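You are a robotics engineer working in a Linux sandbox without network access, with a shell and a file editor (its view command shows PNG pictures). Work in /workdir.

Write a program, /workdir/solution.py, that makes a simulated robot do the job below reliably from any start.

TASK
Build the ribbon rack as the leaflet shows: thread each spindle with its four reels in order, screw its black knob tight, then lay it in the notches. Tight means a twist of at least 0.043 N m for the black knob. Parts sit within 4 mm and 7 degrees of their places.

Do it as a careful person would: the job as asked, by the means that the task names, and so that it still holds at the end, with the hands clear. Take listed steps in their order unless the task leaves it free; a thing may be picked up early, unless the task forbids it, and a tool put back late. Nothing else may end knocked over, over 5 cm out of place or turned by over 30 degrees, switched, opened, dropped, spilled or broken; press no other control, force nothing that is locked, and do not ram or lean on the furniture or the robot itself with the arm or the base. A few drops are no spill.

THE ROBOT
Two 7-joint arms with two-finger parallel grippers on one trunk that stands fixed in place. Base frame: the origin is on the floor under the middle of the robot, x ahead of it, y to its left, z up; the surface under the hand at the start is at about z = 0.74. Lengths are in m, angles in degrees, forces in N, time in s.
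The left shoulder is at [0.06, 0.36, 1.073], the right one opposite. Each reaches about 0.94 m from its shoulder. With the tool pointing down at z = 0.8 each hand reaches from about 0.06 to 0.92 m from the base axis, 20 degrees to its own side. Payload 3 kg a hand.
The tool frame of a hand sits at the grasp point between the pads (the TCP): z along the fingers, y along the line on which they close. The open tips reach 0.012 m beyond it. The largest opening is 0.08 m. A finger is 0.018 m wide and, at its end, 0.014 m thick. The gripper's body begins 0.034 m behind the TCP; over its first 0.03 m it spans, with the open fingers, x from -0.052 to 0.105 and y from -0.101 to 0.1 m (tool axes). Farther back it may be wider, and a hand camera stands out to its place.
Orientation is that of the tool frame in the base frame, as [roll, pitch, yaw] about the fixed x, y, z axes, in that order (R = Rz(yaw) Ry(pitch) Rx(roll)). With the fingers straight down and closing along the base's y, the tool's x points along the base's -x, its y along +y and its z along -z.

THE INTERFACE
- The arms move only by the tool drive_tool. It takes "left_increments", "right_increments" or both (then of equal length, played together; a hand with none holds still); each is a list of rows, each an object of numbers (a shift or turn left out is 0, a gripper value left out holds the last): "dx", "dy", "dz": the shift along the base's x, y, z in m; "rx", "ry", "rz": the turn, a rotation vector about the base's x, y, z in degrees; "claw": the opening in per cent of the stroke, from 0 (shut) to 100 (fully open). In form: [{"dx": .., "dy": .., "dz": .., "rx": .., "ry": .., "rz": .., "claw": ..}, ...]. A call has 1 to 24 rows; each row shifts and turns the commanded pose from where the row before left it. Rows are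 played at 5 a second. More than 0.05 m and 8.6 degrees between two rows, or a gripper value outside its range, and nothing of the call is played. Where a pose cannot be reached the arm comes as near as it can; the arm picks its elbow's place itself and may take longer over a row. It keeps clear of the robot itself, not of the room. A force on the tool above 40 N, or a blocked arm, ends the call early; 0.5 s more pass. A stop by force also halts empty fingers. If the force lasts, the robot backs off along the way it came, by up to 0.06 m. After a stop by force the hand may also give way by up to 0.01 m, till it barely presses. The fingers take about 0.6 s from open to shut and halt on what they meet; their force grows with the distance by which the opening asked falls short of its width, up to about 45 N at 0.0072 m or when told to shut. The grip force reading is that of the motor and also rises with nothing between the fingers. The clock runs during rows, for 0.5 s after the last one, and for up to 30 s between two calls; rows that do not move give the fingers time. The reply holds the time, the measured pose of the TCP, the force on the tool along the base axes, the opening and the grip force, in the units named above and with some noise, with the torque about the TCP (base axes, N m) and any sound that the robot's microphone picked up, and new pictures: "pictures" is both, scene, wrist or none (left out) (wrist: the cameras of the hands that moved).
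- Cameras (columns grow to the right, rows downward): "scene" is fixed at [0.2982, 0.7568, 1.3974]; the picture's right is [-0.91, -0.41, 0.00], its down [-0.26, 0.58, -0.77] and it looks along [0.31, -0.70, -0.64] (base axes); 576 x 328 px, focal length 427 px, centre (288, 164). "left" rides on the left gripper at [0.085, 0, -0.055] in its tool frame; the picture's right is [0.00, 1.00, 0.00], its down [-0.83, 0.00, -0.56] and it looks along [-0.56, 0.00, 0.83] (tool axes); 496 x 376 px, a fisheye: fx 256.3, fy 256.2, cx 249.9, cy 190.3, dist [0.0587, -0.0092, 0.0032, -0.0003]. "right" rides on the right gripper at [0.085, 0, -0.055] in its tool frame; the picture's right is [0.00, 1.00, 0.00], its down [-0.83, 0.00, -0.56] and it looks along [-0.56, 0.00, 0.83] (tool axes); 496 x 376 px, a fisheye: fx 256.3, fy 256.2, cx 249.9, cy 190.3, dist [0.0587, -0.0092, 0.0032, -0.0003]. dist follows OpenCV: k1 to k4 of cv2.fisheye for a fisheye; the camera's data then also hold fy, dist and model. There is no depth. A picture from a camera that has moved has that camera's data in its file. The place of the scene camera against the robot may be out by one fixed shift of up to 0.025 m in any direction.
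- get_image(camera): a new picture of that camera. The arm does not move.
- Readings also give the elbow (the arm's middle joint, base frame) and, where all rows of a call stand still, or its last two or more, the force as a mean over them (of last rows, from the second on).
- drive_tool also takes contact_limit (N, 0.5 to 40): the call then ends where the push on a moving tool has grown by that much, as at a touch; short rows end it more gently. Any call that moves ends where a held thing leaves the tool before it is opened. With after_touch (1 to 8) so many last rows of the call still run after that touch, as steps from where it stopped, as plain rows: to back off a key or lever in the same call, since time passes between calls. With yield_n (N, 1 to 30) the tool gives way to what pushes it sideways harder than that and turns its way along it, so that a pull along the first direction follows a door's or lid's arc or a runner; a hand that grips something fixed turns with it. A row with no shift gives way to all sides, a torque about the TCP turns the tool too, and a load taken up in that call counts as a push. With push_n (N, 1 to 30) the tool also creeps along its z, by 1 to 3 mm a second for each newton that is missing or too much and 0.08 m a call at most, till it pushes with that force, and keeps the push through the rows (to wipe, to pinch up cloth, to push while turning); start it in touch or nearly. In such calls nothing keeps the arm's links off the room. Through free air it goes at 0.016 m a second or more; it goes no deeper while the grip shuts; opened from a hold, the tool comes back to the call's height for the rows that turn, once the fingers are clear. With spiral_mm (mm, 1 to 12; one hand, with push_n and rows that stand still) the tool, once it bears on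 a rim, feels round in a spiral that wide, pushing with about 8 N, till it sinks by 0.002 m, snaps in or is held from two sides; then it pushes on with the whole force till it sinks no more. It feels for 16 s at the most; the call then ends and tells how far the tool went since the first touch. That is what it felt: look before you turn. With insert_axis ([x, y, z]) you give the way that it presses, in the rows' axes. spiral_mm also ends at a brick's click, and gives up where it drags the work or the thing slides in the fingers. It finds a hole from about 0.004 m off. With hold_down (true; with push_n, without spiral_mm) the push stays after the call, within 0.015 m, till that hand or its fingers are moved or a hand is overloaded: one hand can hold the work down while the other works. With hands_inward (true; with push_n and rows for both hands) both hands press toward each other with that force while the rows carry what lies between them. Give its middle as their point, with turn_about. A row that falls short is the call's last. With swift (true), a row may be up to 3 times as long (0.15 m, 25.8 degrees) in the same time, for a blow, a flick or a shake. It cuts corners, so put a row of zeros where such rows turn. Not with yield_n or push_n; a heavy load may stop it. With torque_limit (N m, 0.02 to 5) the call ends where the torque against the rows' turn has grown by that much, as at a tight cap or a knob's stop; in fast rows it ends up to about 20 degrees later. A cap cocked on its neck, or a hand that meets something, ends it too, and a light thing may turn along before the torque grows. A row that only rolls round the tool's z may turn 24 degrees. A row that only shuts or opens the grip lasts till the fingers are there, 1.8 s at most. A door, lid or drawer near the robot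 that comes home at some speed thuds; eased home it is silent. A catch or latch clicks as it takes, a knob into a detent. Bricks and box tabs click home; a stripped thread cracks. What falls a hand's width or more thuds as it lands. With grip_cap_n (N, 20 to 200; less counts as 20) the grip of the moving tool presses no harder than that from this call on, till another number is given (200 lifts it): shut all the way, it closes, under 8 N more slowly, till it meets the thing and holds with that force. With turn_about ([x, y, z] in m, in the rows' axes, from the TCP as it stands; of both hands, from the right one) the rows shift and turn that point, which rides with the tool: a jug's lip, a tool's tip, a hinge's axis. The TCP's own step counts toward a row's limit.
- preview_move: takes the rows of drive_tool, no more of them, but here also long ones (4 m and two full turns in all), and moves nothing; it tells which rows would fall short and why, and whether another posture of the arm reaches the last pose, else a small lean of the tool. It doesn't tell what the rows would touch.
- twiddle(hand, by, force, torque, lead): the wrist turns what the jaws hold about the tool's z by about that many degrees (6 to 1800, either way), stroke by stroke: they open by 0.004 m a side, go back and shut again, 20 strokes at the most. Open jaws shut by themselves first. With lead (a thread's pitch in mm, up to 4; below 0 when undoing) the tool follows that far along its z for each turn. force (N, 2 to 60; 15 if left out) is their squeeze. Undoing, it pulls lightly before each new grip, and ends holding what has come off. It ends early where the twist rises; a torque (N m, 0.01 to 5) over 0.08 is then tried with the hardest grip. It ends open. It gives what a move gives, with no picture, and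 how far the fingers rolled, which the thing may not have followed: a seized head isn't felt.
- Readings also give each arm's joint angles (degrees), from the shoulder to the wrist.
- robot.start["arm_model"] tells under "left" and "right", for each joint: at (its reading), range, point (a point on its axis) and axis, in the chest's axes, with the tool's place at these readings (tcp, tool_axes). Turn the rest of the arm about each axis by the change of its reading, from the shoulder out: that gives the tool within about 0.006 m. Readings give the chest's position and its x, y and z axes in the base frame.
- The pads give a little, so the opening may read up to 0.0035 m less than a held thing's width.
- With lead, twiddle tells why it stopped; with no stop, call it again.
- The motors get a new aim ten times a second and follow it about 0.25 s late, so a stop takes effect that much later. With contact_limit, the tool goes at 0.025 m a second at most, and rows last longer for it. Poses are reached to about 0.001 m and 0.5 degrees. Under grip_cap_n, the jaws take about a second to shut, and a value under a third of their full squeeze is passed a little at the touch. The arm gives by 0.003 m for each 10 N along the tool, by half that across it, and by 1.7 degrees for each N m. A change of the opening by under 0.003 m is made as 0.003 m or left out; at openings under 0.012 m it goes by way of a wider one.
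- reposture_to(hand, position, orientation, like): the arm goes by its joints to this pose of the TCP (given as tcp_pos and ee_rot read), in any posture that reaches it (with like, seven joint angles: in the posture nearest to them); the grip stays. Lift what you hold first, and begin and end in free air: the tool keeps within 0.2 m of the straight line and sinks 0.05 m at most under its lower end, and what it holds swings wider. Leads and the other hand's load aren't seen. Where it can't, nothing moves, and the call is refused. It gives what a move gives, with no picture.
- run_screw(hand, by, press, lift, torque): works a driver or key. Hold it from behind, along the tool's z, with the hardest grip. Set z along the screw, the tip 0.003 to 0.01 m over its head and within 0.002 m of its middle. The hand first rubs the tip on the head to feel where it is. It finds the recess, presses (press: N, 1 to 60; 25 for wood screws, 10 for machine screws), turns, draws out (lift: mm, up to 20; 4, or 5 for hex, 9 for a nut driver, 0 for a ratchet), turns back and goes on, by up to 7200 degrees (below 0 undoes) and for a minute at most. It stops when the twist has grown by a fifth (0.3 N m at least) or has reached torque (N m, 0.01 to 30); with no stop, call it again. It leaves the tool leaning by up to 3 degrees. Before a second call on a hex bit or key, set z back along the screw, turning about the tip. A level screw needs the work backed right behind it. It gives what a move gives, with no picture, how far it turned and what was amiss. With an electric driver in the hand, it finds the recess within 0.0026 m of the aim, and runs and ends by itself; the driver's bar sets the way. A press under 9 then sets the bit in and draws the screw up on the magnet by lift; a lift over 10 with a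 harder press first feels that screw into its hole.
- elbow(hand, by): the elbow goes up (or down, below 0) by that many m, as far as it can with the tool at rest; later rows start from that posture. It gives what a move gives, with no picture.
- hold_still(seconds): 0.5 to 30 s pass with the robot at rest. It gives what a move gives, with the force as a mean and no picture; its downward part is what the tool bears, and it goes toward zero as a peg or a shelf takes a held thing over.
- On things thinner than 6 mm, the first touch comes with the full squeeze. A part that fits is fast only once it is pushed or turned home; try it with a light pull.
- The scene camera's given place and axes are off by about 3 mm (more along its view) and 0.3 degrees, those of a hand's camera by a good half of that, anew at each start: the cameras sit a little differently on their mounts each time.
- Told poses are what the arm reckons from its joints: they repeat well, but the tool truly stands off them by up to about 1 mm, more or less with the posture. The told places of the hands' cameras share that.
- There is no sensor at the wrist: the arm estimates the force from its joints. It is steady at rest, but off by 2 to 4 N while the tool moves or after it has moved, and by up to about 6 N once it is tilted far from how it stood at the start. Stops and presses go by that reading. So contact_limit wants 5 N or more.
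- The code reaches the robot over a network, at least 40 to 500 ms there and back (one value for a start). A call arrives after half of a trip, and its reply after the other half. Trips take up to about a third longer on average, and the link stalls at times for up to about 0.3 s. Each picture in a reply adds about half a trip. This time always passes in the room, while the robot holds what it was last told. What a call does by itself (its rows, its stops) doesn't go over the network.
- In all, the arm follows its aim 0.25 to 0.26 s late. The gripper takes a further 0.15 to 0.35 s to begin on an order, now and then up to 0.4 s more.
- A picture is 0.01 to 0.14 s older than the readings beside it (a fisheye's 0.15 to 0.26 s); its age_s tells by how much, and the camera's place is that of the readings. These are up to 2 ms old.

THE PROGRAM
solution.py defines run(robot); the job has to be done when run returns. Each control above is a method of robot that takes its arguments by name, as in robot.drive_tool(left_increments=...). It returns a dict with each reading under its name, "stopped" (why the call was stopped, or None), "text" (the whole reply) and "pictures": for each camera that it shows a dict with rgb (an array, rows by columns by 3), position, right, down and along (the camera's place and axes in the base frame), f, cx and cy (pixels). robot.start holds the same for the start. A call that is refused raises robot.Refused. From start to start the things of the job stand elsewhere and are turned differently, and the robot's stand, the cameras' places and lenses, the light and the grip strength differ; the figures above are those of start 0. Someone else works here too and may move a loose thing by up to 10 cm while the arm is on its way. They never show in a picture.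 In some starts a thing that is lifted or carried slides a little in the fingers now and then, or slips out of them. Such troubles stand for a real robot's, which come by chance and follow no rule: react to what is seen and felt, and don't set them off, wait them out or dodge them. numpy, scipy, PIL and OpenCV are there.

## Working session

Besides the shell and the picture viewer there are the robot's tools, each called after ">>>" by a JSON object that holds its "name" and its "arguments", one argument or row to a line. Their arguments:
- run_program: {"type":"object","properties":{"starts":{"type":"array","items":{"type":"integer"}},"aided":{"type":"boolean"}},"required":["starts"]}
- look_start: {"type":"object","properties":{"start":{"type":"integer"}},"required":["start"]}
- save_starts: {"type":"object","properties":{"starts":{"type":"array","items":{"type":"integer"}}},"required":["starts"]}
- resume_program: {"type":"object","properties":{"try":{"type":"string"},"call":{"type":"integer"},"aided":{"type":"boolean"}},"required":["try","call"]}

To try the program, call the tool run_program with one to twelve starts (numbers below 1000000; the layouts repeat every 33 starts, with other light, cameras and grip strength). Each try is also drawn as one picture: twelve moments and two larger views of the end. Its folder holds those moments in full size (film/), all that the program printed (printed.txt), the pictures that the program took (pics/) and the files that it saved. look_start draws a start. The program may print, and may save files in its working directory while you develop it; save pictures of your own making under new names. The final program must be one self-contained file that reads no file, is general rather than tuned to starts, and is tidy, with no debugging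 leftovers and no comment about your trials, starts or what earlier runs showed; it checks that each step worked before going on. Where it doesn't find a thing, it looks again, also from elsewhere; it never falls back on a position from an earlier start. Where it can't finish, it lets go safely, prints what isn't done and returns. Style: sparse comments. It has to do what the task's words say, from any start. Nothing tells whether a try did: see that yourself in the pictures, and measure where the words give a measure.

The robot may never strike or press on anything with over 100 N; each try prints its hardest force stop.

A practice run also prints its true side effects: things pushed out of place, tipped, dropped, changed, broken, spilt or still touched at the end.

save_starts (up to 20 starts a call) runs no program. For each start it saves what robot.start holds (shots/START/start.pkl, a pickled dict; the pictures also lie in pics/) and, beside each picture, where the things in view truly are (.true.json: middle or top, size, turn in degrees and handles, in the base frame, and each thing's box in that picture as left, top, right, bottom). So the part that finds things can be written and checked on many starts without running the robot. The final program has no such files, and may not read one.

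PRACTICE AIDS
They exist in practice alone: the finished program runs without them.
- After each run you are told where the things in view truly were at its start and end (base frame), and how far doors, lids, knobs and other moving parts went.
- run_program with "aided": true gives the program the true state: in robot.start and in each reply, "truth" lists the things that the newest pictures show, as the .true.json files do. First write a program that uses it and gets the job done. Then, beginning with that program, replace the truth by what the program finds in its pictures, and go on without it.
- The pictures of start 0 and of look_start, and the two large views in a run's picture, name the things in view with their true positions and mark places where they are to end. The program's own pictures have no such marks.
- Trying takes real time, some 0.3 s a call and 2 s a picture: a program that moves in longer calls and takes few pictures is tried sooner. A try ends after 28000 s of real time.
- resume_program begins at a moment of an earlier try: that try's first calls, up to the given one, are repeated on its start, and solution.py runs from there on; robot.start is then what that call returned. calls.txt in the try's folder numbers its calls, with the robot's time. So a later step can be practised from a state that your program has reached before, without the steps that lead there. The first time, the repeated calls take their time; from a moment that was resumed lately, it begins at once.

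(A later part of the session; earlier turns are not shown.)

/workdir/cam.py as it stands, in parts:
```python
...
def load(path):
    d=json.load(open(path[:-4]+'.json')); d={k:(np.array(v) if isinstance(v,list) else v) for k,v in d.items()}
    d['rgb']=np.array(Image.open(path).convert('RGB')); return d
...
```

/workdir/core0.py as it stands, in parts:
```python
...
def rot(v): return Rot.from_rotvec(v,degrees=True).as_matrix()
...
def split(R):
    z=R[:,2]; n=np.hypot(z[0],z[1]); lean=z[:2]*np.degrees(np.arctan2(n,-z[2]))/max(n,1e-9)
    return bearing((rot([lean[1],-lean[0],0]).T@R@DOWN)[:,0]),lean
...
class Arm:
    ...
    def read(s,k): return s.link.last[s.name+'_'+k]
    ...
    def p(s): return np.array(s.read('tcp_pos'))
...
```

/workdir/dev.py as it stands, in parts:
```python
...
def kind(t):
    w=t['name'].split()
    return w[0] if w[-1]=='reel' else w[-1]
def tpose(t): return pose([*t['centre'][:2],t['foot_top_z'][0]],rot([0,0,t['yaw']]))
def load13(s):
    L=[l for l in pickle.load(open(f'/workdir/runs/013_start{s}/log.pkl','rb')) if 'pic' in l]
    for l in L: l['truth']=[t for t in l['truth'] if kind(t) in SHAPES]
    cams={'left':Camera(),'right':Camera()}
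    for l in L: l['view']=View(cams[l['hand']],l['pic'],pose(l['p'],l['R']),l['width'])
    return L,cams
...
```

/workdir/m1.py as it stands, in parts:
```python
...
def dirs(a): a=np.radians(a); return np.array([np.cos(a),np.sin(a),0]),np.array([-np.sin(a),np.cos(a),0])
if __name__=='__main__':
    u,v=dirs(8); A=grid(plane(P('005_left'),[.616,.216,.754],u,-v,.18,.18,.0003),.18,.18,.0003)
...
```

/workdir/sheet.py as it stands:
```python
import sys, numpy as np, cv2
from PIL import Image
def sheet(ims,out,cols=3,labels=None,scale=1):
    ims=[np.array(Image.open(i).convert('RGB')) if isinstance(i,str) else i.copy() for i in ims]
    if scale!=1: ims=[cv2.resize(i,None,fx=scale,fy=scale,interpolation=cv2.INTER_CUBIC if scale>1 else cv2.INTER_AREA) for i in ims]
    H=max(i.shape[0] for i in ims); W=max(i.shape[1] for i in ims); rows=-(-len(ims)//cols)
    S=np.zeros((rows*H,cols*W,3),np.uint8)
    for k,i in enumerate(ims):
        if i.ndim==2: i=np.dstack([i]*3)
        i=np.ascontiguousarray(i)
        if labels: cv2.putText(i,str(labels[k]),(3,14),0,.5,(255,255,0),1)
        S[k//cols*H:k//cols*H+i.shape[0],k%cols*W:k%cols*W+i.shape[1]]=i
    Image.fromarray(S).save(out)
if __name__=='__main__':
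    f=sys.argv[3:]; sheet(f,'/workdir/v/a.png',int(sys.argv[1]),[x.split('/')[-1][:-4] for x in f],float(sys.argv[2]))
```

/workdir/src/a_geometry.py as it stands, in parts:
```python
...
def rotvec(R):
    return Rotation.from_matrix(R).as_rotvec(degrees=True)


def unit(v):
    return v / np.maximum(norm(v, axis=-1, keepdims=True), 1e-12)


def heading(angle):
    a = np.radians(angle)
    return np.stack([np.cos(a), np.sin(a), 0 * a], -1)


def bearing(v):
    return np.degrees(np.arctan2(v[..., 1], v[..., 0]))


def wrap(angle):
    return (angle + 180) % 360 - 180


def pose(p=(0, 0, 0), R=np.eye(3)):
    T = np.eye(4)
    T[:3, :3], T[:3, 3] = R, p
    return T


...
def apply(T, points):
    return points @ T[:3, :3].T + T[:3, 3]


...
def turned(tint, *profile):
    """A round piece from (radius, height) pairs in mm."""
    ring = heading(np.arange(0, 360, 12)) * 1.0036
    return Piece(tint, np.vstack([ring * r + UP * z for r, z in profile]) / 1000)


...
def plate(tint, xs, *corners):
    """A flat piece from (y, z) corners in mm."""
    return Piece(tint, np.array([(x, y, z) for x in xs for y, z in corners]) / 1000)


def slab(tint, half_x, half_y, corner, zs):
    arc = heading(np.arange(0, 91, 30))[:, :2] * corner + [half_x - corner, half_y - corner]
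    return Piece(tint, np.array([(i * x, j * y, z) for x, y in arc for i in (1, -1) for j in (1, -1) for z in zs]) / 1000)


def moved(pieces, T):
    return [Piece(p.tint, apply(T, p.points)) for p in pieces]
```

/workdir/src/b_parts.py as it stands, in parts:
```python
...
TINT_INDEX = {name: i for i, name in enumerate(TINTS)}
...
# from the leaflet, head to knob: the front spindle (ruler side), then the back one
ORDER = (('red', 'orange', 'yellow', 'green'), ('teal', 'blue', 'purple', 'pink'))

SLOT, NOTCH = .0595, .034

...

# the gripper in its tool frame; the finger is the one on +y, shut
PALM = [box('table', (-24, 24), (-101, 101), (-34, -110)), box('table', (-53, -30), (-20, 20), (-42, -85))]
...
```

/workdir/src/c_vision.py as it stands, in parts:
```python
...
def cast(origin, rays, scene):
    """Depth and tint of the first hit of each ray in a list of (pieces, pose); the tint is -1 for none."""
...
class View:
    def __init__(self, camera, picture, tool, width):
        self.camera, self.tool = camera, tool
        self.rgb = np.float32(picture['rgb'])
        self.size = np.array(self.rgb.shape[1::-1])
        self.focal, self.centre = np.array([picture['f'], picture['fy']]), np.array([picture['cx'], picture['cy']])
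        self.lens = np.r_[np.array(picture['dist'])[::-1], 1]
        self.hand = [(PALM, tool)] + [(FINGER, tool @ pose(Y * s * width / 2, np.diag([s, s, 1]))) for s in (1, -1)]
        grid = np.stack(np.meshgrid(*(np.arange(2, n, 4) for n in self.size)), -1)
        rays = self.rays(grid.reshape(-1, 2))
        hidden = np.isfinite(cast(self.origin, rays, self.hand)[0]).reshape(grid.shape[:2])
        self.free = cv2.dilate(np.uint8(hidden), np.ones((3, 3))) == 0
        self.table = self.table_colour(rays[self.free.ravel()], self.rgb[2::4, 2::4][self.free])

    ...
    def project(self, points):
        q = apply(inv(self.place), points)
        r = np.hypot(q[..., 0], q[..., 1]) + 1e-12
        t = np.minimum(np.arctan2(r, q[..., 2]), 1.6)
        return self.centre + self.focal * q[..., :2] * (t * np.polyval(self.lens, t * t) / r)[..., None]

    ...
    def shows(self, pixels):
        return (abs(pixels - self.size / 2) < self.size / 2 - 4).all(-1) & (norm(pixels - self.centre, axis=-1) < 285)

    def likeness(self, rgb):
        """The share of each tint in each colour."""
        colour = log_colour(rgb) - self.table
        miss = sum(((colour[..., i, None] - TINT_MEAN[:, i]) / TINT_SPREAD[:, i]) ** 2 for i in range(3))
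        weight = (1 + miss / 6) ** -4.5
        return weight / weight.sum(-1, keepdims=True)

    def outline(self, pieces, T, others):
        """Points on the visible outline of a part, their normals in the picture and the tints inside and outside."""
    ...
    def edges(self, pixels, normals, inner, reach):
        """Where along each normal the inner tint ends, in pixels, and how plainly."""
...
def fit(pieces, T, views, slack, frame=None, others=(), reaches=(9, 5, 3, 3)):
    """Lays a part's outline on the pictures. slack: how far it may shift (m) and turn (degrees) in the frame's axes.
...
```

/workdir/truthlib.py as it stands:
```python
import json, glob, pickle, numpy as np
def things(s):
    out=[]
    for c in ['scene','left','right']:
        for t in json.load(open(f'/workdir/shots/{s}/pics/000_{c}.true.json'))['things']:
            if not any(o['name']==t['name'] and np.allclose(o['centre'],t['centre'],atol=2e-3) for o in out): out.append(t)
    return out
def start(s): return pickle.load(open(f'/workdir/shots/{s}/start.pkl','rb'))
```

```bash
cd /workdir; cat > t2.py <<'E'
from dev import *
REELS=ORDER[0]+ORDER[1]
def rings(L):
    obs=[]
    for l in L:
        v=l['view']; B=[(SHAPES[kind(t)],tpose(t)) for t in l['truth']]
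        for k,t in enumerate(l['truth']):
            n=kind(t)
            if n not in REELS or (l['tag'].endswith('reel') and n in l['tag'] and l['tag'][:4] in('grip','held')): continue
            T,q=fit(SHAPES[n],B[k][1],[v],(.01,.01,0,0,0,0),others=B[:k]+B[k+1:],reaches=(9,5))
            if q<.3: continue
            T,q=fit(SHAPES[n][1:],T,[v],(.01,.01,0,0,0,0),others=B[:k]+B[k+1:]+[(SHAPES[n][:1],T)],reaches=(2,2))
            if q>.65: obs.append((l,n,v.project(apply(T,UP*.024)),t['centre']))
    return obs
def ba(obs,extra=False):
    names=sorted({o[1] for o in obs}); x0=np.array([next(o[3][:2] for o in obs if o[1]==n) for n in names])
    views={id(o[0]):o[0] for o in obs}
    f0=obs[0][0]['view'].focal.copy(); c0=obs[0][0]['view'].centre.copy()
    S=np.array([.003]*3+[.5]*3+[.001]*3+([.02,2,2] if extra else [0,0,0]))
    def res(x):
        a=x[:12]*S; P=x0+x[12:].reshape(-1,2)*.01; r=[]
        for l in views.values():
            v=l['view']; v.camera.mount=pose(a[:3])@CAMERA@pose(R=rot(a[3:6])); v.focal=f0*(1+a[9]); v.centre=c0+a[10:12]
            O=[o for o in obs if o[0] is l]
            r.append((v.project(np.array([[*P[names.index(o[1])],.764-a[8]] for o in O]))-[o[2] for o in O]).ravel())
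        return np.r_[np.concatenate(r)/.3,x[:12]]
    s=least_squares(res,np.zeros(12+2*len(names)),loss='soft_l1',diff_step=None,x_scale=1)
    r=res(s.x)[:-12]*.3; a=s.x[:12]*S
    print('n',len(obs),'rms',r.std().round(2),'med',np.median(abs(r)).round(2),'mount',(a[:3]*1e3).round(2),a[3:6].round(2),'dz',(a[8]*1e3).round(2),a[9:].round(4),'xy',(s.x[12:].reshape(-1,2)*10).mean(0).round(2),(s.x[12:].reshape(-1,2)*10).std(0).round(2))
    for l in views.values(): l['view'].focal=f0; l['view'].centre=c0
    return a
if __name__=='__main__':
  for s in (1,2,4,5,6,7):
    L,cams=load13(s)
    for h in cams:
        obs=rings([l for l in L if l['hand']==h and l['tag'] in('survey','calib')])
        print(s,h); ba(obs); ba(obs,True); ba([o for o in obs if o[0]['tag']=='calib' and o[0]['p'][2]<.95])
E
python3 t2.py
```

```text
1 left
n 39 rms 0.12 med 0.08 mount [-1.4  -0.94  0.68] [-0.03  0.03  0.29] dz 0.06 [0. 0. 0.] xy [ 0.33 -0.21] [0.53 0.32]
n 39 rms 0.11 med 0.09 mount [-1.28 -1.08  0.22] [-0.1  -0.07  0.28] dz 0.05 [ 0.0013 -0.5331  0.4045] xy [ 0.36 -0.13] [0.54 0.25]
n 14 rms 0.11 med 0.07 mount [-0.74 -1.35 -0.46] [-0.08  0.15  0.16] dz 0.05 [ 0. -0. -0.] xy [ 0.7  -0.86] [0.62 0.64]
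1 right
n 64 rms 0.17 med 0.11 mount [ 1.88 -0.47 -3.04] [-0.03 -0.02  0.12] dz 0.7 [0. 0. 0.] xy [-0.03 -0.11] [0.46 0.14]
n 64 rms 0.16 med 0.1 mount [ 2.22 -0.62 -3.95] [-0.17 -0.07  0.12] dz 0.77 [ 0.0027 -0.3526  0.7802] xy [-0.04 -0.12] [0.44 0.15]
n 24 rms 0.12 med 0.06 mount [ 0.06 -0.96 -0.45] [0.1  0.09 0.08] dz -0.0 [ 0.  0. -0.] xy [ 0.26 -0.21] [1.69 1.75]
2 left
n 39 rms 0.13 med 0.09 mount [-2.72  0.91  1.2 ] [-0.2   0.23 -0.01] dz -0.41 [ 0. -0. -0.] xy [ 0.23 -0.  ] [0.27 0.34]
n 39 rms 0.12 med 0.08 mount [-1.7   0.86 -0.32] [-0.25  0.12 -0.01] dz -0.38 [ 0.0051 -0.5167  0.2255] xy [0.25 0.14] [0.25 0.26]
n 16 rms 0.1 med 0.04 mount [-1.83  1.27 -0.48] [-0.19  0.15  0.02] dz 0.06 [-0. -0.  0.] xy [ 0.55 -1.35] [1.18 0.91]
2 right
n 63 rms 0.14 med 0.1 mount [-2.41  0.8   0.94] [-0.05  0.21 -0.15] dz -0.43 [0. 0. 0.] xy [-0.07  0.21] [0.21 0.3 ]
n 63 rms 0.13 med 0.09 mount [-1.79  0.61 -0.16] [-0.07  0.17 -0.16] dz -0.36 [ 0.0038 -0.3451  0.1603] xy [-0.08  0.2 ] [0.24 0.3 ]
n 23 rms 0.11 med 0.06 mount [-1.69  1.06 -0.59] [-0.04  0.1   0.02] dz 0.07 [ 0. -0.  0.] xy [0.4  0.02] [1.19 1.01]
4 left
n 34 rms 0.16 med 0.12 mount [-2.97 -1.01 -0.47] [ 0.14 -0.12  0.24] dz 0.12 [-0. -0.  0.] xy [-0.39 -0.13] [0.1  0.45]
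n 34 rms 0.15 med 0.09 mount [-2.5  -1.15 -1.8 ] [-0.05 -0.22  0.23] dz 0.3 [ 0.0038 -0.5677  1.1092] xy [-0.4  -0.05] [0.13 0.44]
n 11 rms 0.1 med 0.05 mount [-2.97 -1.42 -0.88] [0.15 0.01 0.06] dz 0.09 [ 0. -0.  0.] xy [0.3 0.7] [0.37 0.83]
4 right
n 45 rms 0.13 med 0.09 mount [-1.02  1.06  2.18] [-0.07 -0.14 -0.14] dz -0.99 [0. 0. 0.] xy [-0.28 -0.04] [0.31 0.2 ]
n 45 rms 0.12 med 0.07 mount [-0.63  0.76  1.5 ] [-0.1  -0.31 -0.15] dz -0.93 [ 0.0023 -1.0056  0.18  ] xy [-0.28 -0.06] [0.32 0.21]
n 15 rms 0.08 med 0.05 mount [0.27 1.11 0.07] [-0.08 -0.16 -0.17] dz -0.01 [ 0. -0. -0.] xy [0.87 0.49] [1.08 1.13]
5 left
n 31 rms 0.13 med 0.09 mount [-0.05 -0.92 -0.21] [-0.08  0.13 -0.21] dz 1.02 [0. 0. 0.] xy [-0.03 -0.01] [0.39 0.34]
n 31 rms 0.12 med 0.1 mount [ 0.1  -1.1   0.08] [-0.01  0.08 -0.21] dz 1.1 [-0.0003 -0.3727 -0.4729] xy [-0.04 -0.09] [0.39 0.34]
n 12 rms 0.12 med 0.07 mount [-0.6  -0.6  -0.32] [-0.05 -0.01  0.  ] dz 0.03 [-0. -0. -0.] xy [-1.33 -0.05] [0.29 0.42]
5 right
n 56 rms 0.12 med 0.1 mount [-3.24  0.84  1.88] [-0.    0.06  0.09] dz -0.1 [ 0. -0.  0.] xy [-0.   -0.03] [0.34 0.33]
n 56 rms 0.12 med 0.09 mount [-3.04  0.77  1.66] [0.04 0.   0.09] dz -0.06 [ 0.0009 -0.3183 -0.1957] xy [ 0.01 -0.03] [0.35 0.35]
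n 19 rms 0.08 med 0.05 mount [-2.35  0.68 -0.62] [0.04 0.11 0.04] dz 0.07 [-0. -0. -0.] xy [ 0.98 -0.64] [1.3  1.62]
6 left
n 27 rms 0.09 med 0.06 mount [-1.69  0.15  0.52] [ 0.1  -0.06 -0.01] dz 0.07 [0. 0. 0.] xy [-0.41  0.39] [0.29 0.58]
n 27 rms 0.09 med 0.05 mount [-1.32  0.08 -0.08] [ 0.09 -0.09 -0.02] dz 0.14 [ 0.0018 -0.1734  0.0712] xy [-0.36  0.37] [0.3  0.59]
n 11 rms 0.08 med 0.06 mount [-0.97  0.19 -0.74] [ 0.05 -0.06 -0.04] dz 0.07 [-0.  0.  0.] xy [ 0.65 -0.62] [0.51 0.45]
6 right
n 59 rms 0.16 med 0.09 mount [-1.29  0.27  1.79] [ 0.1  -0.05  0.21] dz 0.03 [ 0. -0.  0.] xy [ 0.53 -0.21] [0.33 0.34]
n 59 rms 0.14 med 0.09 mount [-1.17 -0.09  1.89] [ 0.18 -0.3   0.2 ] dz 0.13 [ 0.0003 -1.4019 -0.4188] xy [ 0.55 -0.18] [0.32 0.32]
n 20 rms 0.14 med 0.07 mount [-0.12  0.01 -0.61] [0.06 0.02 0.02] dz 0.01 [ 0. -0. -0.] xy [ 2.29 -0.6 ] [1.09 1.81]
7 left
n 56 rms 0.14 med 0.09 mount [ 3.2  -0.79 -2.79] [ 0.12  0.24 -0.17] dz 0.14 [-0. -0.  0.] xy [0.34 0.71] [0.37 0.24]
n 56 rms 0.12 med 0.08 mount [ 3.88 -1.02 -4.19] [-0.01 -0.02 -0.18] dz 0.29 [ 0.0046 -1.3405  0.7325] xy [0.37 0.68] [0.37 0.25]
n 24 rms 0.11 med 0.07 mount [ 1.61 -0.3   0.39] [0.18 0.07 0.03] dz -0.06 [ 0.  0. -0.] xy [-0.18  1.79] [1.61 1.48]
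7 right
n 59 rms 0.15 med 0.09 mount [ 1.18  0.7  -1.12] [0.03 0.11 0.17] dz -0.12 [0. 0. 0.] xy [0.28 0.04] [0.22 0.33]
n 59 rms 0.14 med 0.09 mount [ 1.56  0.43 -1.87] [-0.06 -0.07  0.16] dz -0.06 [ 0.0026 -1.0342  0.4732] xy [0.27 0.04] [0.21 0.32]
n 24 rms 0.11 med 0.08 mount [0.39 0.6  0.13] [0.1  0.15 0.07] dz -0.03 [-0.  0.  0.] xy [0.04 0.08] [0.64 0.62]
```

```bash
cd /workdir; cat > t3.py <<'E'
from t2 import *
for s in (1,2,4,5,6,7):
    L,cams=load13(s)
    touched={}
    for l in L:
        if l['tag'].startswith('grip'): touched[l['tag'].split()[1]]=l['time']
    if s==5:
        print(open('runs/013_start5/printed.txt').read()[:300])
    for h in cams:
        obs=rings([l for l in L if l['hand']==h])
        first={}
        for o in obs: first.setdefault(o[1],o[3])
        obs=[o for o in obs if o[0]['time']<touched.get(o[1],1e9) and np.allclose(first[o[1]],o[3],atol=.002)]
        print(s,h); ba(obs); ba(obs,True)
E
python3 t3.py
```

```text
1 left
n 57 rms 0.31 med 0.12 mount [-1.32 -0.94  0.74] [-0.05  0.03  0.27] dz 0.21 [ 0.  0. -0.] xy [ 0.38 -0.34] [0.55 0.41]
n 57 rms 0.31 med 0.13 mount [-1.41 -1.23  0.75] [-0.08 -0.18  0.27] dz 0.19 [-0.0001 -1.1359  0.2163] xy [ 0.38 -0.3 ] [0.57 0.4 ]
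1 right
n 106 rms 0.46 med 0.17 mount [ 1.38 -0.51 -3.3 ] [ 0.07 -0.01  0.13] dz 0.73 [-0.  0. -0.] xy [-0.08 -0.09] [0.46 0.13]
n 106 rms 0.45 med 0.16 mount [ 1.33 -0.59 -3.65] [-0.13 -0.1   0.14] dz 0.68 [ 0.0005 -0.4367  1.035 ] xy [-0.08 -0.1 ] [0.45 0.13]
2 left
n 51 rms 0.14 med 0.09 mount [-2.69  0.91  1.27] [-0.21  0.23 -0.01] dz -0.47 [ 0. -0. -0.] xy [0.24 0.09] [0.3  0.34]
n 51 rms 0.13 med 0.08 mount [-2.18  1.01  0.94] [-0.13  0.18 -0.01] dz -0.54 [ 0.0016 -0.1281 -0.5416] xy [0.19 0.18] [0.28 0.29]
2 right
n 106 rms 0.19 med 0.13 mount [-2.24  0.75  1.28] [-0.11  0.23 -0.17] dz -0.5 [ 0.  0. -0.] xy [-0.09  0.22] [0.26 0.29]
n 106 rms 0.19 med 0.13 mount [-2.13  0.56  1.24] [-0.04  0.05 -0.19] dz -0.52 [ 0.0003 -0.9544 -0.3802] xy [-0.09  0.23] [0.28 0.3 ]
4 left
n 63 rms 0.25 med 0.14 mount [-2.73 -1.22 -0.46] [ 0.1  -0.07  0.22] dz 0.08 [ 0. -0. -0.] xy [-0.2  -0.09] [0.15 0.45]
n 63 rms 0.25 med 0.14 mount [-2.72 -1.32 -0.5 ] [ 0.09 -0.18  0.21] dz 0.08 [ 0.0002 -0.6032  0.0879] xy [-0.22 -0.05] [0.15 0.42]
4 right
n 83 rms 0.29 med 0.12 mount [-0.84  1.31  2.04] [-0.08 -0.19 -0.13] dz -0.85 [-0.  0. -0.] xy [-0.18  0.04] [0.31 0.23]
n 83 rms 0.28 med 0.12 mount [-0.45  1.42  1.22] [-0.12 -0.08 -0.12] dz -0.8 [0.003  0.5689 0.291 ] xy [-0.16 -0.05] [0.29 0.2 ]

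5 left
n 46 rms 0.14 med 0.08 mount [ 0.11 -1.02 -0.09] [-0.12  0.15 -0.21] dz 1.01 [0. 0. 0.] xy [-0.03  0.03] [0.41 0.35]
n 46 rms 0.14 med 0.08 mount [ 0.39 -1.12  0.37] [ 0.02  0.12 -0.2 ] dz 1.12 [-0.0005 -0.1911 -0.8916] xy [-0.06 -0.09] [0.4  0.35]
5 right
n 105 rms 0.23 med 0.12 mount [-3.2   0.9   1.81] [-0.01  0.05  0.08] dz -0.33 [ 0. -0.  0.] xy [0.03 0.07] [0.36 0.34]
n 105 rms 0.21 med 0.12 mount [-3.29  0.77  2.35] [ 0.11 -0.11  0.07] dz -0.29 [-0.0015 -0.8201 -0.7078] xy [0.05 0.07] [0.34 0.32]
6 left
n 48 rms 0.16 med 0.09 mount [-1.5  -0.24  0.7 ] [ 0.08  0.01 -0.03] dz 0.45 [ 0.  0. -0.] xy [-0.17  0.13] [0.29 0.36]
n 48 rms 0.15 med 0.09 mount [-0.9  -0.03 -0.09] [ 0.12  0.03 -0.02] dz 0.4 [ 0.0025  0.2246 -0.2441] xy [-0.21  0.17] [0.3  0.44]
6 right
n 119 rms 0.19 med 0.11 mount [-1.35  0.23  1.71] [ 0.11 -0.05  0.23] dz -0.24 [-0. -0. -0.] xy [ 0.46 -0.19] [0.32 0.34]
n 119 rms 0.18 med 0.1 mount [-1.35  0.08  2.06] [ 0.26 -0.24  0.23] dz -0.13 [-0.0005 -0.9705 -0.7784] xy [ 0.47 -0.21] [0.33 0.34]
7 left
n 83 rms 0.18 med 0.1 mount [ 3.26 -0.59 -2.68] [ 0.1   0.2  -0.13] dz 0.15 [ 0.  0. -0.] xy [0.3 0.7] [0.3  0.23]
n 83 rms 0.17 med 0.1 mount [ 3.66 -0.76 -3.85] [-0.03 -0.03 -0.15] dz 0.12 [ 0.0035 -1.1373  0.7912] xy [0.31 0.7 ] [0.32 0.25]
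7 right
n 108 rms 0.23 med 0.12 mount [ 0.9   0.35 -1.49] [0.09 0.17 0.18] dz -0.51 [-0.  0.  0.] xy [0.29 0.04] [0.26 0.38]
n 108 rms 0.22 med 0.12 mount [ 0.86  0.25 -1.2 ] [ 0.11 -0.09  0.16] dz -0.44 [-0.0008 -1.2439 -0.1875] xy [0.29 0.05] [0.25 0.38]
```

```bash
cd /workdir; sed -i "s/np.array(\[picture\['cx'\], picture\['cy'\]\])/np.array([picture['cx'], picture['cy']]) - .5/" src/c_vision.py
cat > t4.py <<'E'
from t2 import *
out={}
for s in (1,2,4,5,6,7):
    L,cams=load13(s)
    for h in cams:
        obs=rings([l for l in L if l['hand']==h and l['tag'] in('survey','calib')])
        a=ba(obs); out[s,h]=(pose(a[:3])@CAMERA@pose(R=rot(a[3:6])),a[8])
pickle.dump(out,open('mounts13.pkl','wb'))
E
python3 t4.py >/dev/null
cat >> dev.py <<'E'
def cal13(s):
    L,cams=load13(s); M=pickle.load(open('/workdir/mounts13.pkl','rb'))
    for h in cams: cams[h].mount=M[s,h][0]
    for l in L: l['view'].tool[2,3]+=M[s,l['hand']][1]
    return L,cams
E
cat > t5.py <<'E'
from dev import *
def cheek(L=60,sh=10,nb=44,nw=6.7,nc=63,cw=4.3,top=70,oc=59,ow=8,th=4.5,N=34):
    P=[plate('brown',(-th,th),(-L,sh),(L,sh),(L,nb),(-L,nb)),plate('brown',(-th,th),(-34,0),(34,0),(35,sh),(-35,sh)),
       plate('brown',(-th,th),(-N+nw,nb),(N-nw,nb),(N-nw,nc),(N-nw-cw,top),(-N+nw+cw,top),(-N+nw,nc))]
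    for s in (1,-1): P.append(plate('brown',(-th,th),((N+nw)*s,nb),(L*s,nb),(L*s,oc),((L-ow)*s,top),((N+nw+cw)*s,top),((N+nw)*s,nc)))
    return P
def base(a=85,b=82,c=6,S=59.5,sw=5.25,sl=36,ru=79,r0=80,r1=69,sy=0):
    return [slab('wood',a,b,c,(13.9,14)),slab('brown',a,b,c,(0,13.9)),box('brown',(S-sw,S+sw),(sy-sl,sy+sl),(13.9,14.05)),box('brown',(-S-sw,-S+sw),(sy-sl,sy+sl),(13.9,14.05)),box('yellow',(-ru,ru),(-r0,-r1),(13.9,14.05))]
def block(a=50,b=55,c=5,h=16): return [slab('wood',a,b,c,(0,h))]
def spindle(R=18,h=13,ch=1,cr=11,c0=26,c1=29,r=5,e=129,tr=2.5,top=134):
    return [turned('wood',(R-ch,0),(R,ch),(R,h-ch),(R-ch,h)),turned('wood',(cr,c0),(cr,c1)),turned('wood',(r,h),(r,e)),turned('yellow',(tr,e),(tr,top))]
def knob(R=14.7,h0=17,top=31,ch=1.5,chz=1.5,n=5.5,fr=11,fh=3): return [turned('black',(R,h0),(R,top-chz),(R-ch,top)),turned('black',(n,fh),(n,h0)),turned('black',(fr,0),(fr,fh))]
def reel(tint,r=24,z0=1.2,R=24.7,ring=12.25): return [turned(tint,(r,z0),(R,24)),turned('white',(ring,-.05),(ring,24.05))]
import inspect
which=sys.argv[1]; F=globals()[which]
par={k:v.default for k,v in inspect.signature(F).parameters.items() if k!='tint'}
items=[]
for s in (1,2,4,5,6,7):
    L,c=cal13(s)
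    for l in L:
        if l['tag'].startswith('held') and which in l['tag']: continue
        B=[(SHAPES[kind(t)],tpose(t)) for t in l['truth']]
        for k,t in enumerate(l['truth']):
            if t['name'].split()[-1]!=which or t['foot_top_z'][0]>.75: continue
            T=B[k][1]; v=l['view']; d=norm(v.origin-t['centre'])
            if d>{'base':.26,'cheek':.2,'block':.22}.get(which,.17) or not v.shows(v.project(np.array(t['centre']))): continue
            items.append([v,T,[b for j,b in enumerate(B) if j!=k and norm(b[1][:3,3]-T[:3,3])<.15],kind(t),d])
items=items[::max(1,len(items)//40)]; print(len(items))
def shape(par,n): return F(n,**par) if which=='reel' else F(**par)
def cost(par):
    S={n:shape(par,n) for n in {i[3] for i in items}}; a=b=0
    for v,T,o,n,d in items:
        P,N,I,O=v.outline(S[n],T,o)
        if len(P)==0: continue
        sh,pl=v.edges(v.project(apply(T,P)),N,I,3); w=np.minimum(pl/.4,1); a+=(w/(1+(sh/1.2)**2)).sum(); b+=len(w)
    return a/b
for rnd in range(3):
    for it in items:
        it[1],q=fit(shape(par,it[3]),it[1],[it[0]],(.002,.002,0,0,0,1 if which in('base','block','cheek') else 0),others=it[2],reaches=(5,3))
    for k in par:
        if (which,k) in (('cheek','N'),): continue
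        d=[1,.6,.35][rnd]; xs=np.array([-2,-1,0,1,2])*d*.6
        ys=[cost({**par,k:par[k]+x}) if par[k]+x>.05 or k=='sy' else 0 for x in xs]
        par[k]=round(par[k]+xs[int(np.argmax(ys))],2)
    print(which,round(cost(par),3),par,flush=True)
E
(python3 t5.py cheek; python3 t5.py reel; python3 t5.py block) > o1.txt 2>&1 & (python3 t5.py base; python3 t5.py knob; python3 t5.py spindle) > o2.txt 2>&1; wait; cat o1.txt o2.txt | sed 's/np.float64//g'
```

```text
49
cheek 0.765 {'L': (60.0), 'sh': (10.6), 'nb': (45.2), 'nw': (6.7), 'nc': (62.4), 'cw': (3.7), 'top': (70.0), 'oc': (58.4), 'ow': (8.0), 'th': (4.5), 'N': 34}
cheek 0.772 {'L': (60.0), 'sh': (10.6), 'nb': (45.92), 'nw': (6.7), 'nc': (61.68), 'cw': (3.7), 'top': (70.0), 'oc': (58.04), 'ow': (8.0), 'th': (4.5), 'N': 34}
cheek 0.775 {'L': (60.0), 'sh': (10.81), 'nb': (46.34), 'nw': (6.7), 'nc': (61.47), 'cw': (3.7), 'top': (70.0), 'oc': (58.04), 'ow': (8.0), 'th': (4.5), 'N': 34}
55
reel 0.861 {'r': (24.0), 'z0': (1.2), 'R': (24.7), 'ring': (12.25)}
reel 0.883 {'r': (24.0), 'z0': (1.2), 'R': (25.06), 'ring': (11.89)}
reel 0.893 {'r': (24.0), 'z0': (1.2), 'R': (25.06), 'ring': (11.89)}
25
block 0.903 {'a': (50.0), 'b': (55.0), 'c': (5.6), 'h': (16.0)}
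block 0.91 {'a': (50.0), 'b': (55.0), 'c': (5.6), 'h': (15.64)}
block 0.916 {'a': (50.0), 'b': (55.0), 'c': (5.6), 'h': (15.43)}
26
base 0.713 {'a': (84.4), 'b': (82.6), 'c': (6.6), 'S': (58.9), 'sw': (5.25), 'sl': (35.4), 'ru': (77.8), 'r0': (80.0), 'r1': (67.8), 'sy': (-1.2)}
base 0.788 {'a': (84.4), 'b': (83.32), 'c': (7.32), 'S': (58.9), 'sw': (5.25), 'sl': (34.68), 'ru': (77.08), 'r0': (80.0), 'r1': (67.8), 'sy': (-1.56)}
base 0.812 {'a': (84.4), 'b': (83.74), 'c': (7.11), 'S': (58.9), 'sw': (5.46), 'sl': (34.89), 'ru': (76.66), 'r0': (80.0), 'r1': (67.8), 'sy': (-1.77)}
15
knob 0.74 {'R': (14.7), 'h0': (17.0), 'top': (31.0), 'ch': (1.5), 'chz': (2.1), 'n': (6.1), 'fr': (11.0), 'fh': (3.0)}
knob 0.754 {'R': (14.7), 'h0': (17.0), 'top': (31.0), 'ch': (1.86), 'chz': (2.1), 'n': (6.1), 'fr': (11.0), 'fh': (3.0)}
knob 0.761 {'R': (14.7), 'h0': (17.0), 'top': (31.0), 'ch': (1.86), 'chz': (2.1), 'n': (5.89), 'fr': (11.0), 'fh': (3.0)}
16
spindle 0.85 {'R': (18.0), 'h': (13.0), 'ch': (1.0), 'cr': (11.0), 'c0': (24.8), 'c1': (29.0), 'r': (5.0), 'e': (127.8), 'tr': (2.5), 'top': (133.4)}
spindle 0.862 {'R': (18.0), 'h': (13.36), 'ch': (1.0), 'cr': (11.0), 'c0': (25.16), 'c1': (29.36), 'r': (5.0), 'e': (127.8), 'tr': (2.86), 'top': (133.04)}
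spindle 0.874 {'R': (18.0), 'h': (13.36), 'ch': (1.0), 'cr': (11.0), 'c0': (25.37), 'c1': (29.36), 'r': (4.79), 'e': (128.01), 'tr': (2.86), 'top': (133.04)}
```

```bash
cd /workdir; cat > t6.py <<'E'
from dev import *
def ortho(v,T,w,h,res,z):
    a,b=np.meshgrid((np.arange(int(w/res))+.5)*res-w/2,h/2-(np.arange(int(h/res))+.5)*res)
    m=np.float32(v.project(apply(T,np.stack([a,b,a*0+z],-1)))); ok=v.shows(m)&v.free[np.clip(m[...,1]/4,0,93).astype(int),np.clip(m[...,0]/4,0,123).astype(int)]
    return cv2.remap(v.rgb,m,None,cv2.INTER_CUBIC)/np.exp(v.table[0])*150,ok
if __name__=='__main__':
  acc=0;W=0
  for s in (1,2,4,5,6,7):
    L,c=cal13(s); L=[l for l in L if l['tag'] in('survey','calib')]
    t=[t for l in L for t in l['truth'] if kind(t)=='base'][0]
    V=[l['view'] for l in L if norm(l['view'].origin-t['centre'])<.36]
    T,q=fit(SHAPES['base'][2:4],tpose(t),V,(.003,.003,0,0,0,2),others=[(SHAPES['base'][:2],tpose(t))],reaches=(5,3,3,3))
    print(s,apply(inv(tpose(t)),T[:3,3])*1e3,rotvec(T[:3,:3]@tpose(t)[:3,:3].T),q,len(V))
    for v in V:
        im,ok=ortho(v,T,.2,.2,.0002,.014); w=ok[...,None]/norm(v.origin-t['centre'])**4; acc=acc+im*w; W=W+w
  im=np.uint8(np.clip(acc/W,0,255))
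  g=cv2.GaussianBlur(np.float32(im),(0,0),1)
  def prof(p,lo,hi,sg=1):
      d=norm(np.diff(p,axis=0),axis=1); x=(np.arange(len(d))+1)*.2-100
      from scipy.signal import find_peaks
      i=find_peaks(d,prominence=d.max()*.08)[0]; print((x[i]*sg).round(1))
  prof(g[450:550].mean(0),0,0); prof(g[:,190:215].mean(1),0,0,-1); prof(g[:,785:810].mean(1),0,0,-1); prof(g[880:895].mean(0),0,0)
  for k in range(0,1000,50): im[k,::4]=0; im[::4,k]=0
  sheet([im],'v/a.png',1)
E
python3 t6.py
```

```text
1 [ 0.3352 -0.3308  0.    ] [0.     0.     0.4145] 0.8465064939488647 10
2 [-0.4596 -0.4245  0.    ] [0.     0.     0.4649] 0.6761690275706941 12
4 [-0.122   0.2814  0.    ] [ 0.      0.     -0.3475] 0.8253892501737466 6
5 [-0.1352  0.2479  0.    ] [0.    0.    0.405] 0.8869171185165254 15
6 [-0.2092  0.01    0.    ] [0.     0.     0.0497] 0.8439763410812738 14
7 [1.0392 0.282  0.    ] [ 0.      0.     -0.1823] 0.8193844975006229 9
[-84.2 -64.6 -53.6  53.4  60.4  64.4  84. ]
[ 81.   36.  -36.  -65.4 -70.8 -77.  -81. ]
[ 81.   36.  -36.  -65.4 -71.  -81. ]
[-85.4 -83.  -76.   76.   82.6  84.6]
```

View /workdir/v/a.png

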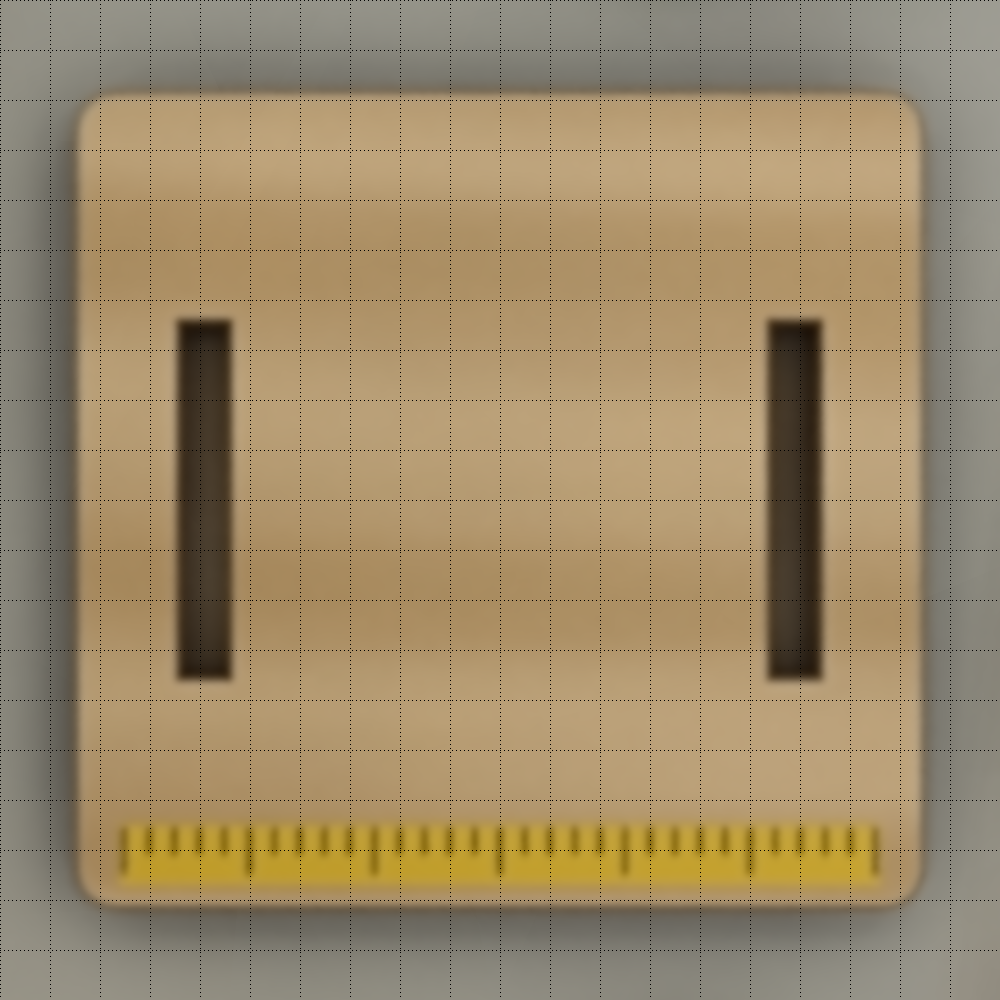

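```bash
cd /workdir; python3 - <<'E'
s=open('src/b_parts.py').read()
a=s.index('SLOT, NOTCH'); b=s.index('# the gripper in its tool frame')
s=s[:a]+'''REELS = ORDER[0] + ORDER[1]

SLOT, NOTCH = .059, .034


def cheek_shape():
    faces = (-4.5, 4.5)
    pieces = [plate('brown', faces, (-60, 8), (60, 8), (60, 46), (-60, 46)),
              plate('brown', faces, (-34, 0), (34, 0), (35, 8), (-35, 8)),
              plate('brown', faces, (-27.3, 46), (27.3, 46), (27.3, 62), (23.5, 70), (-23.5, 70), (-27.3, 62))]
    for s in (1, -1):
        pieces.append(plate('brown', faces, (40.7 * s, 46), (60 * s, 46), (60 * s, 58), (52 * s, 70), (44.5 * s, 70), (40.7 * s, 62)))
    return pieces


SHAPES = {
    'base': [slab('wood', 84.1, 81.1, 8, (13.9, 14)), slab('brown', 85, 82, 9, (0, 13)),
             box('brown', (53.5, 64.5), (-36, 36), (13.9, 14.05)), box('brown', (-53.5, -64.5), (-36, 36), (13.9, 14.05)),
             box('yellow', (-76, 76), (-77, -65), (13.9, 14.05))],
    'block': [slab('wood', 50, 55, 6, (0, 15.5))],
    'cheek': cheek_shape(),
    'spindle': [turned('wood', (17, 0), (18, 1), (18, 12.4), (17, 13.4)), turned('wood', (11, 25.5), (11, 29)),
                turned('wood', (4.9, 13), (4.9, 128.3)), turned('yellow', (2.7, 128.3), (2.7, 133.5))],
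    'knob': [turned('black', (14.7, 17), (14.7, 29), (12.9, 31)), turned('black', (5.6, 3), (5.6, 17)), turned('black', (11, 0), (11, 3))],
    **{tint: [turned(tint, (24, 1.2), (24.9, 24)), turned('white', (12, -.05), (12, 24.05))] for tint in REELS},
}

'''+s[b:]
s=s.replace("'pink'))\n\nREELS","'pink'))\nREELS")
open('src/b_parts.py','w').write(s)
E
cat > src/d_search.py <<'E'


class Votes:
    """How many of the views see each tint through each cell above the table."""
    CELL = .004
    LEVELS = TABLE + np.array([.012, .026, .044, .066, .095, .125])

    def __init__(self, views):
        self.xs, self.ys = np.arange(.42, .98, self.CELL), np.arange(-.66, .68, self.CELL)
        cells = np.stack(np.meshgrid(self.LEVELS, self.ys, self.xs, indexing='ij')[::-1], -1)
        total, weight = 0, 0
        for view in views:
            pixels = view.project(cells)
            u, v = np.moveaxis(np.clip(pixels + .5, 0, view.size - 1).astype(int), -1, 0)
            w = np.float32(view.shows(pixels) * view.free[v // 4, u // 4] * (.25 / norm(cells - view.origin, axis=-1)) ** 3)
            total = total + view.likeness(cv2.GaussianBlur(view.rgb, (0, 0), .7))[v, u] * w[..., None]
            weight = weight + w
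        self.share = total / (weight[..., None] + .1)

    def pattern(self, pieces, rest):
        """The votes that a part would get, less their mean, by (level, tint)."""
        corners = apply(rest, np.vstack([p.points for p in pieces]))
        n = int(norm(corners[:, :2], axis=1).max() / self.CELL) + 5
        span = np.arange(-n, n + 1) * self.CELL
        eyes = heading(np.arange(0, 360, 45)) * np.array([.08, .2] * 4)[:, None] + UP * (TABLE + .32)
        kernels = {}
        for level in np.flatnonzero(self.LEVELS < corners[:, 2].max() + .006):
            cells = np.stack(np.meshgrid(span, span, self.LEVELS[level]), -1).reshape(-1, 3)
            seen = np.array([cast(eye, unit(cells - eye), [(pieces, rest)])[1] for eye in eyes]).reshape(-1, len(span), len(span))
            near = cv2.dilate(np.uint8((seen >= 0).mean(0) > .45), cv2.getStructuringElement(cv2.MORPH_ELLIPSE, (9, 9))) > 0
            for tint in np.unique(seen[seen > TINT_INDEX['white']]):
                share = (seen == tint).mean(0)
                if share.max() > .45:
                    kernels[level, tint] = np.float32((share - share[near].mean()) * near)
        return kernels

    def peaks(self, pieces, rest, yaws, count=4):
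        """The likeliest poses of a part that rests so, with their scores."""
        kernels = self.pattern(pieces, rest)
        power = {key: (k * k).sum() for key, k in kernels.items()}
        scores = np.zeros((len(yaws), len(self.ys), len(self.xs)), np.float32)
        for (level, tint), kernel in kernels.items():
            share, middle = np.ascontiguousarray(self.share[level, ..., tint]), len(kernel) // 2
            for i, yaw in enumerate(yaws):
                turned_kernel = cv2.warpAffine(kernel, cv2.getRotationMatrix2D((middle, middle), -float(yaw), 1), kernel.shape)
                scores[i] += cv2.filter2D(share, -1, turned_kernel) / power[level, tint] ** .5
        best = scores.max(0) / sum(p ** .5 for p in power.values())
        rows, cols = np.nonzero((best == cv2.dilate(best, np.ones((7, 7)))) & (best > .2))
        order = np.argsort(-best[rows, cols])[:count]
        return [(best[r, c], pose((self.xs[c], self.ys[r], 0), rot(UP * yaws[scores[:, r, c].argmax()])) @ rest)
                for r, c in zip(rows[order], cols[order])]
E
cat > t7.py <<'E'
from dev import *
HOLD=SHAPES['block']+moved(SHAPES['cheek'],pose((.027,0,.0078)))+moved(SHAPES['cheek'],pose((-.027,0,.0078)))
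for s in (1,2,4,5,6,7):
    L,c=load13(s); L=[l for l in L if l['tag']=='survey']; V=[l['view'] for l in L]
    TR={}
    for l in L:
        for t in l['truth']: TR[kind(t),tuple(t['centre'])]=t
    t0=time.time(); votes=Votes(V); print(s,'votes',round(time.time()-t0,1))
    known=[]
    for n in ('base','block','spindle',*REELS,'knob'):
        pc=HOLD if n=='block' else SHAPES[n]
        yaws={'base':np.arange(0,360,5),'block':np.arange(0,180,6)}.get(n,[0])
        out=[];new=[]
        for k,(sc,T) in enumerate(votes.peaks(pc,pose(UP*TABLE),yaws)):
            T2,q=fit(pc,T,V,(.006,.006,0,0,0,4 if len(yaws)>1 else 0),others=known)
            e=min((norm(T2[:2,3]-t['centre'][:2]),wrap(bearing(T2[:3,0])-t['yaw'])) for (m,_),t in TR.items() if m==n)
            out.append(f'{sc:.2f}/{q:.2f}/{e[0]*1e3:.0f}'+(f'/{e[1]:.1f}' if len(yaws)>1 else ''))
            if e[0]<.005: new.append((pc,T2))
        known+=new
        print('  ',n,' '.join(out),end=';')
    print('\n',round(time.time()-t0,1))
E
python3 t7.py
```

```text
1 votes 0.8
   base 0.66/0.82/0/0.5 0.43/0.39/31/0.5;   block 0.48/0.85/2/180.0 0.27/0.14/248/96.6 0.27/0.10/638/-179.8 0.27/0.10/567/-180.0;   spindle 0.63/0.88/1 0.57/0.90/3 0.55/0.15/643 0.51/0.13/444;   red 0.76/0.83/2;   orange 0.75/0.86/2;   yellow 0.78/0.88/1;   green 0.69/0.91/1;   teal 0.82/0.82/3;   blue 0.77/0.89/0;   purple 0.75/0.82/2;   pink 0.81/0.89/1;   knob 0.83/0.88/3 0.76/0.89/1;
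 4.6
2 votes 0.8
   base 0.66/0.79/3/0.6;   block 0.51/0.90/3/-179.6 0.26/0.01/542/179.0 0.25/0.13/498/179.7 0.25/0.01/347/178.9;   spindle 0.68/0.84/3 0.56/0.94/3 0.52/0.16/729 0.49/0.16/290;   red 0.65/0.84/3;   orange 0.72/0.75/3;   yellow 0.77/0.82/3 0.22/0.14/479 0.22/0.18/380 0.22/0.06/493;   green 0.82/0.78/2;   teal 0.68/0.83/2;   blue 0.81/0.79/2;   purple 0.77/0.76/2;   pink 0.69/0.87/3;   knob 0.81/0.94/3 0.77/0.90/3;
 4.7
4 votes 0.8
   base 0.67/0.82/3/-0.1 0.44/0.37/28/-0.2;   block 0.58/0.84/3/180.0 0.26/0.11/556/-159.1 0.25/0.11/346/-158.9 0.25/0.10/666/-159.2;   spindle 0.74/0.90/2 0.65/0.87/3 0.53/0.17/534 0.52/0.13/552;   red 0.65/0.78/3;   orange 0.78/0.85/2;   yellow 0.67/0.79/1 0.23/0.14/420 0.22/0.09/405 0.22/0.13/322;   green 0.66/0.83/3;   teal 0.79/0.77/1;   blue 0.81/0.81/1;   purple 0.72/0.73/1;   pink 0.81/0.83/3;   knob 0.78/0.88/3 0.77/0.88/2;
 4.8
5 votes 0.9
   base 0.68/0.81/2/0.4 0.45/0.46/32/0.4;   block 0.57/0.81/2/179.6 0.25/0.00/761/-119.9 0.25/0.01/215/156.1 0.25/0.01/210/156.2;   spindle 0.73/0.90/1 0.66/0.90/1 0.52/0.14/777 0.51/0.15/182;   red 0.78/0.76/3;   orange 0.73/0.75/2;   yellow 0.77/0.81/1;   green 0.68/0.86/1;   teal 0.84/0.86/2;   blue 0.65/0.93/2;   purple 0.64/0.92/2;   pink 0.83/0.76/2;   knob 0.81/0.78/2 0.72/0.90/1;
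 4.6
6 votes 0.7
   base 0.73/0.87/1/0.0 0.47/0.40/32/0.0 0.46/0.40/30/0.1;   block 0.48/0.88/1/-179.6 0.26/0.10/482/-158.0 0.26/0.11/460/-157.8 0.26/0.11/447/-157.9;   spindle 0.75/0.93/1 0.67/0.93/0 0.52/0.18/234 0.52/0.15/556;   red 0.74/0.85/2;   orange 0.64/0.84/1;   yellow 0.82/0.83/1 0.22/0.10/205 0.22/0.11/205 0.22/0.10/306;   green 0.68/0.83/1;   teal 0.79/0.82/2;   blue 0.78/0.85/1;   purple 0.74/0.87/1;   pink 0.70/0.84/2;   knob 0.85/0.92/1 0.81/0.92/1;
 4.9
7 votes 0.8
   base 0.71/0.76/3/-0.5 0.45/0.37/32/-0.3;   block 0.58/0.75/4/179.5 0.27/0.12/581/-171.2 0.27/0.11/552/-172.6 0.26/0.11/781/-171.0;   spindle 0.75/0.67/4 0.71/0.90/5 0.53/0.16/607 0.50/0.15/182;   red 0.69/0.85/2;   orange 0.76/0.78/3;   yellow 0.81/0.75/3 0.21/0.11/108 0.20/0.13/318 0.20/0.12/210;   green 0.65/0.91/3;   teal 0.74/0.84/3;   blue 0.82/0.89/5;   purple 0.76/0.78/2;   pink 0.78/0.77/2;   knob 0.73/0.86/4 0.72/0.72/4;
 4.9
```

```bash
cd /workdir
df -h . | tail -1; du -sh runs; python3 - <<'E'
from truthlib import *
s=start(0); print(s.keys()); m=s['arm_model']
for h in m: print(h,m[h])
E
grep -h -i "preview" ex*.py | head -5; grep -il "preview" runs/*/calls.txt
```

```text
/dev/vda        252G  1.9G   80G   3% /
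431M	runs
dict_keys(['stopped', 'text', 'time', 'left_tcp_pos', 'left_ee_rot', 'left_force', 'left_ft_torque', 'left_gripper_width', 'left_grasp_force', 'left_joint angles', 'left_elbow', 'right_tcp_pos', 'right_ee_rot', 'right_force', 'right_ft_torque', 'right_gripper_width', 'right_grasp_force', 'right_joint angles', 'right_elbow', 'chest position', 'chest axes', 'pictures', 'arm_model'])
left {'at': [4.38, 4.12, 3.08, 111.37, -0.17, 64.5, 7.53], 'range': [[-164.0, 164.0], [-99.0, 99.0], [-164.0, 164.0], [6.0, 174.0], [-164.0, 164.0], [-33.0, 179.0], [-209.0, 119.0]], 'point': [[0.06, 0.36, 0.0], [0.06, 0.36, 0.0], [0.0826, 0.3583, 0.3152], [0.1642, 0.3476, 0.3093], [0.5431, 0.2977, 0.2186], [0.5431, 0.2977, 0.2186], [0.6304, 0.2861, 0.1116]], 'axis': [[0.0, 0.0, -1.0], [0.0763, 0.9971, 0.0], [-0.0716, 0.0055, -0.9974], [0.1296, 0.9916, -0.0039], [-0.8949, 0.1186, 0.4302], [0.1308, 0.9914, -0.0012], [-0.0002, 0.0012, 1.0]], 'slides': [False, False, False, False, False, False, False], 'tcp': [0.6304, 0.286, 0.0116], 'tool_axes': [[-1.0, -0.0002, -0.0002], [-0.0002, 1.0, -0.0012], [0.0002, -0.0012, -1.0]]}
right {'at': [14.41, -6.47, 5.6, 135.92, 0.8, 50.52, 19.46], 'range': [[-164.0, 164.0], [-99.0, 99.0], [-164.0, 164.0], [6.0, 174.0], [-164.0, 164.0], [-33.0, 179.0], [-209.0, 119.0]], 'point': [[0.06, -0.36, 0.0], [0.06, -0.36, 0.0], [0.0255, -0.3689, 0.314], [0.1025, -0.3408, 0.3232], [0.431, -0.2234, 0.1427], [0.431, -0.2234, 0.1427], [0.514, -0.1941, 0.0357]], 'axis': [[0.0, 0.0, 1.0], [-0.2489, 0.9685, 0.0], [-0.1091, -0.0281, 0.9936], [-0.3417, 0.9398, -0.011], [0.7277, 0.2572, -0.6358], [-0.3334, 0.9428, -0.0003], [0.0, -0.0003, -1.0]], 'slides': [False, False, False, False, False, False, False], 'tcp': [0.514, -0.1941, -0.0643], 'tool_axes': [[-1.0, -0.0003, 0.0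], [-0.0003, 1.0, -0.0003], [0.0, -0.0003, -1.0]]}
```

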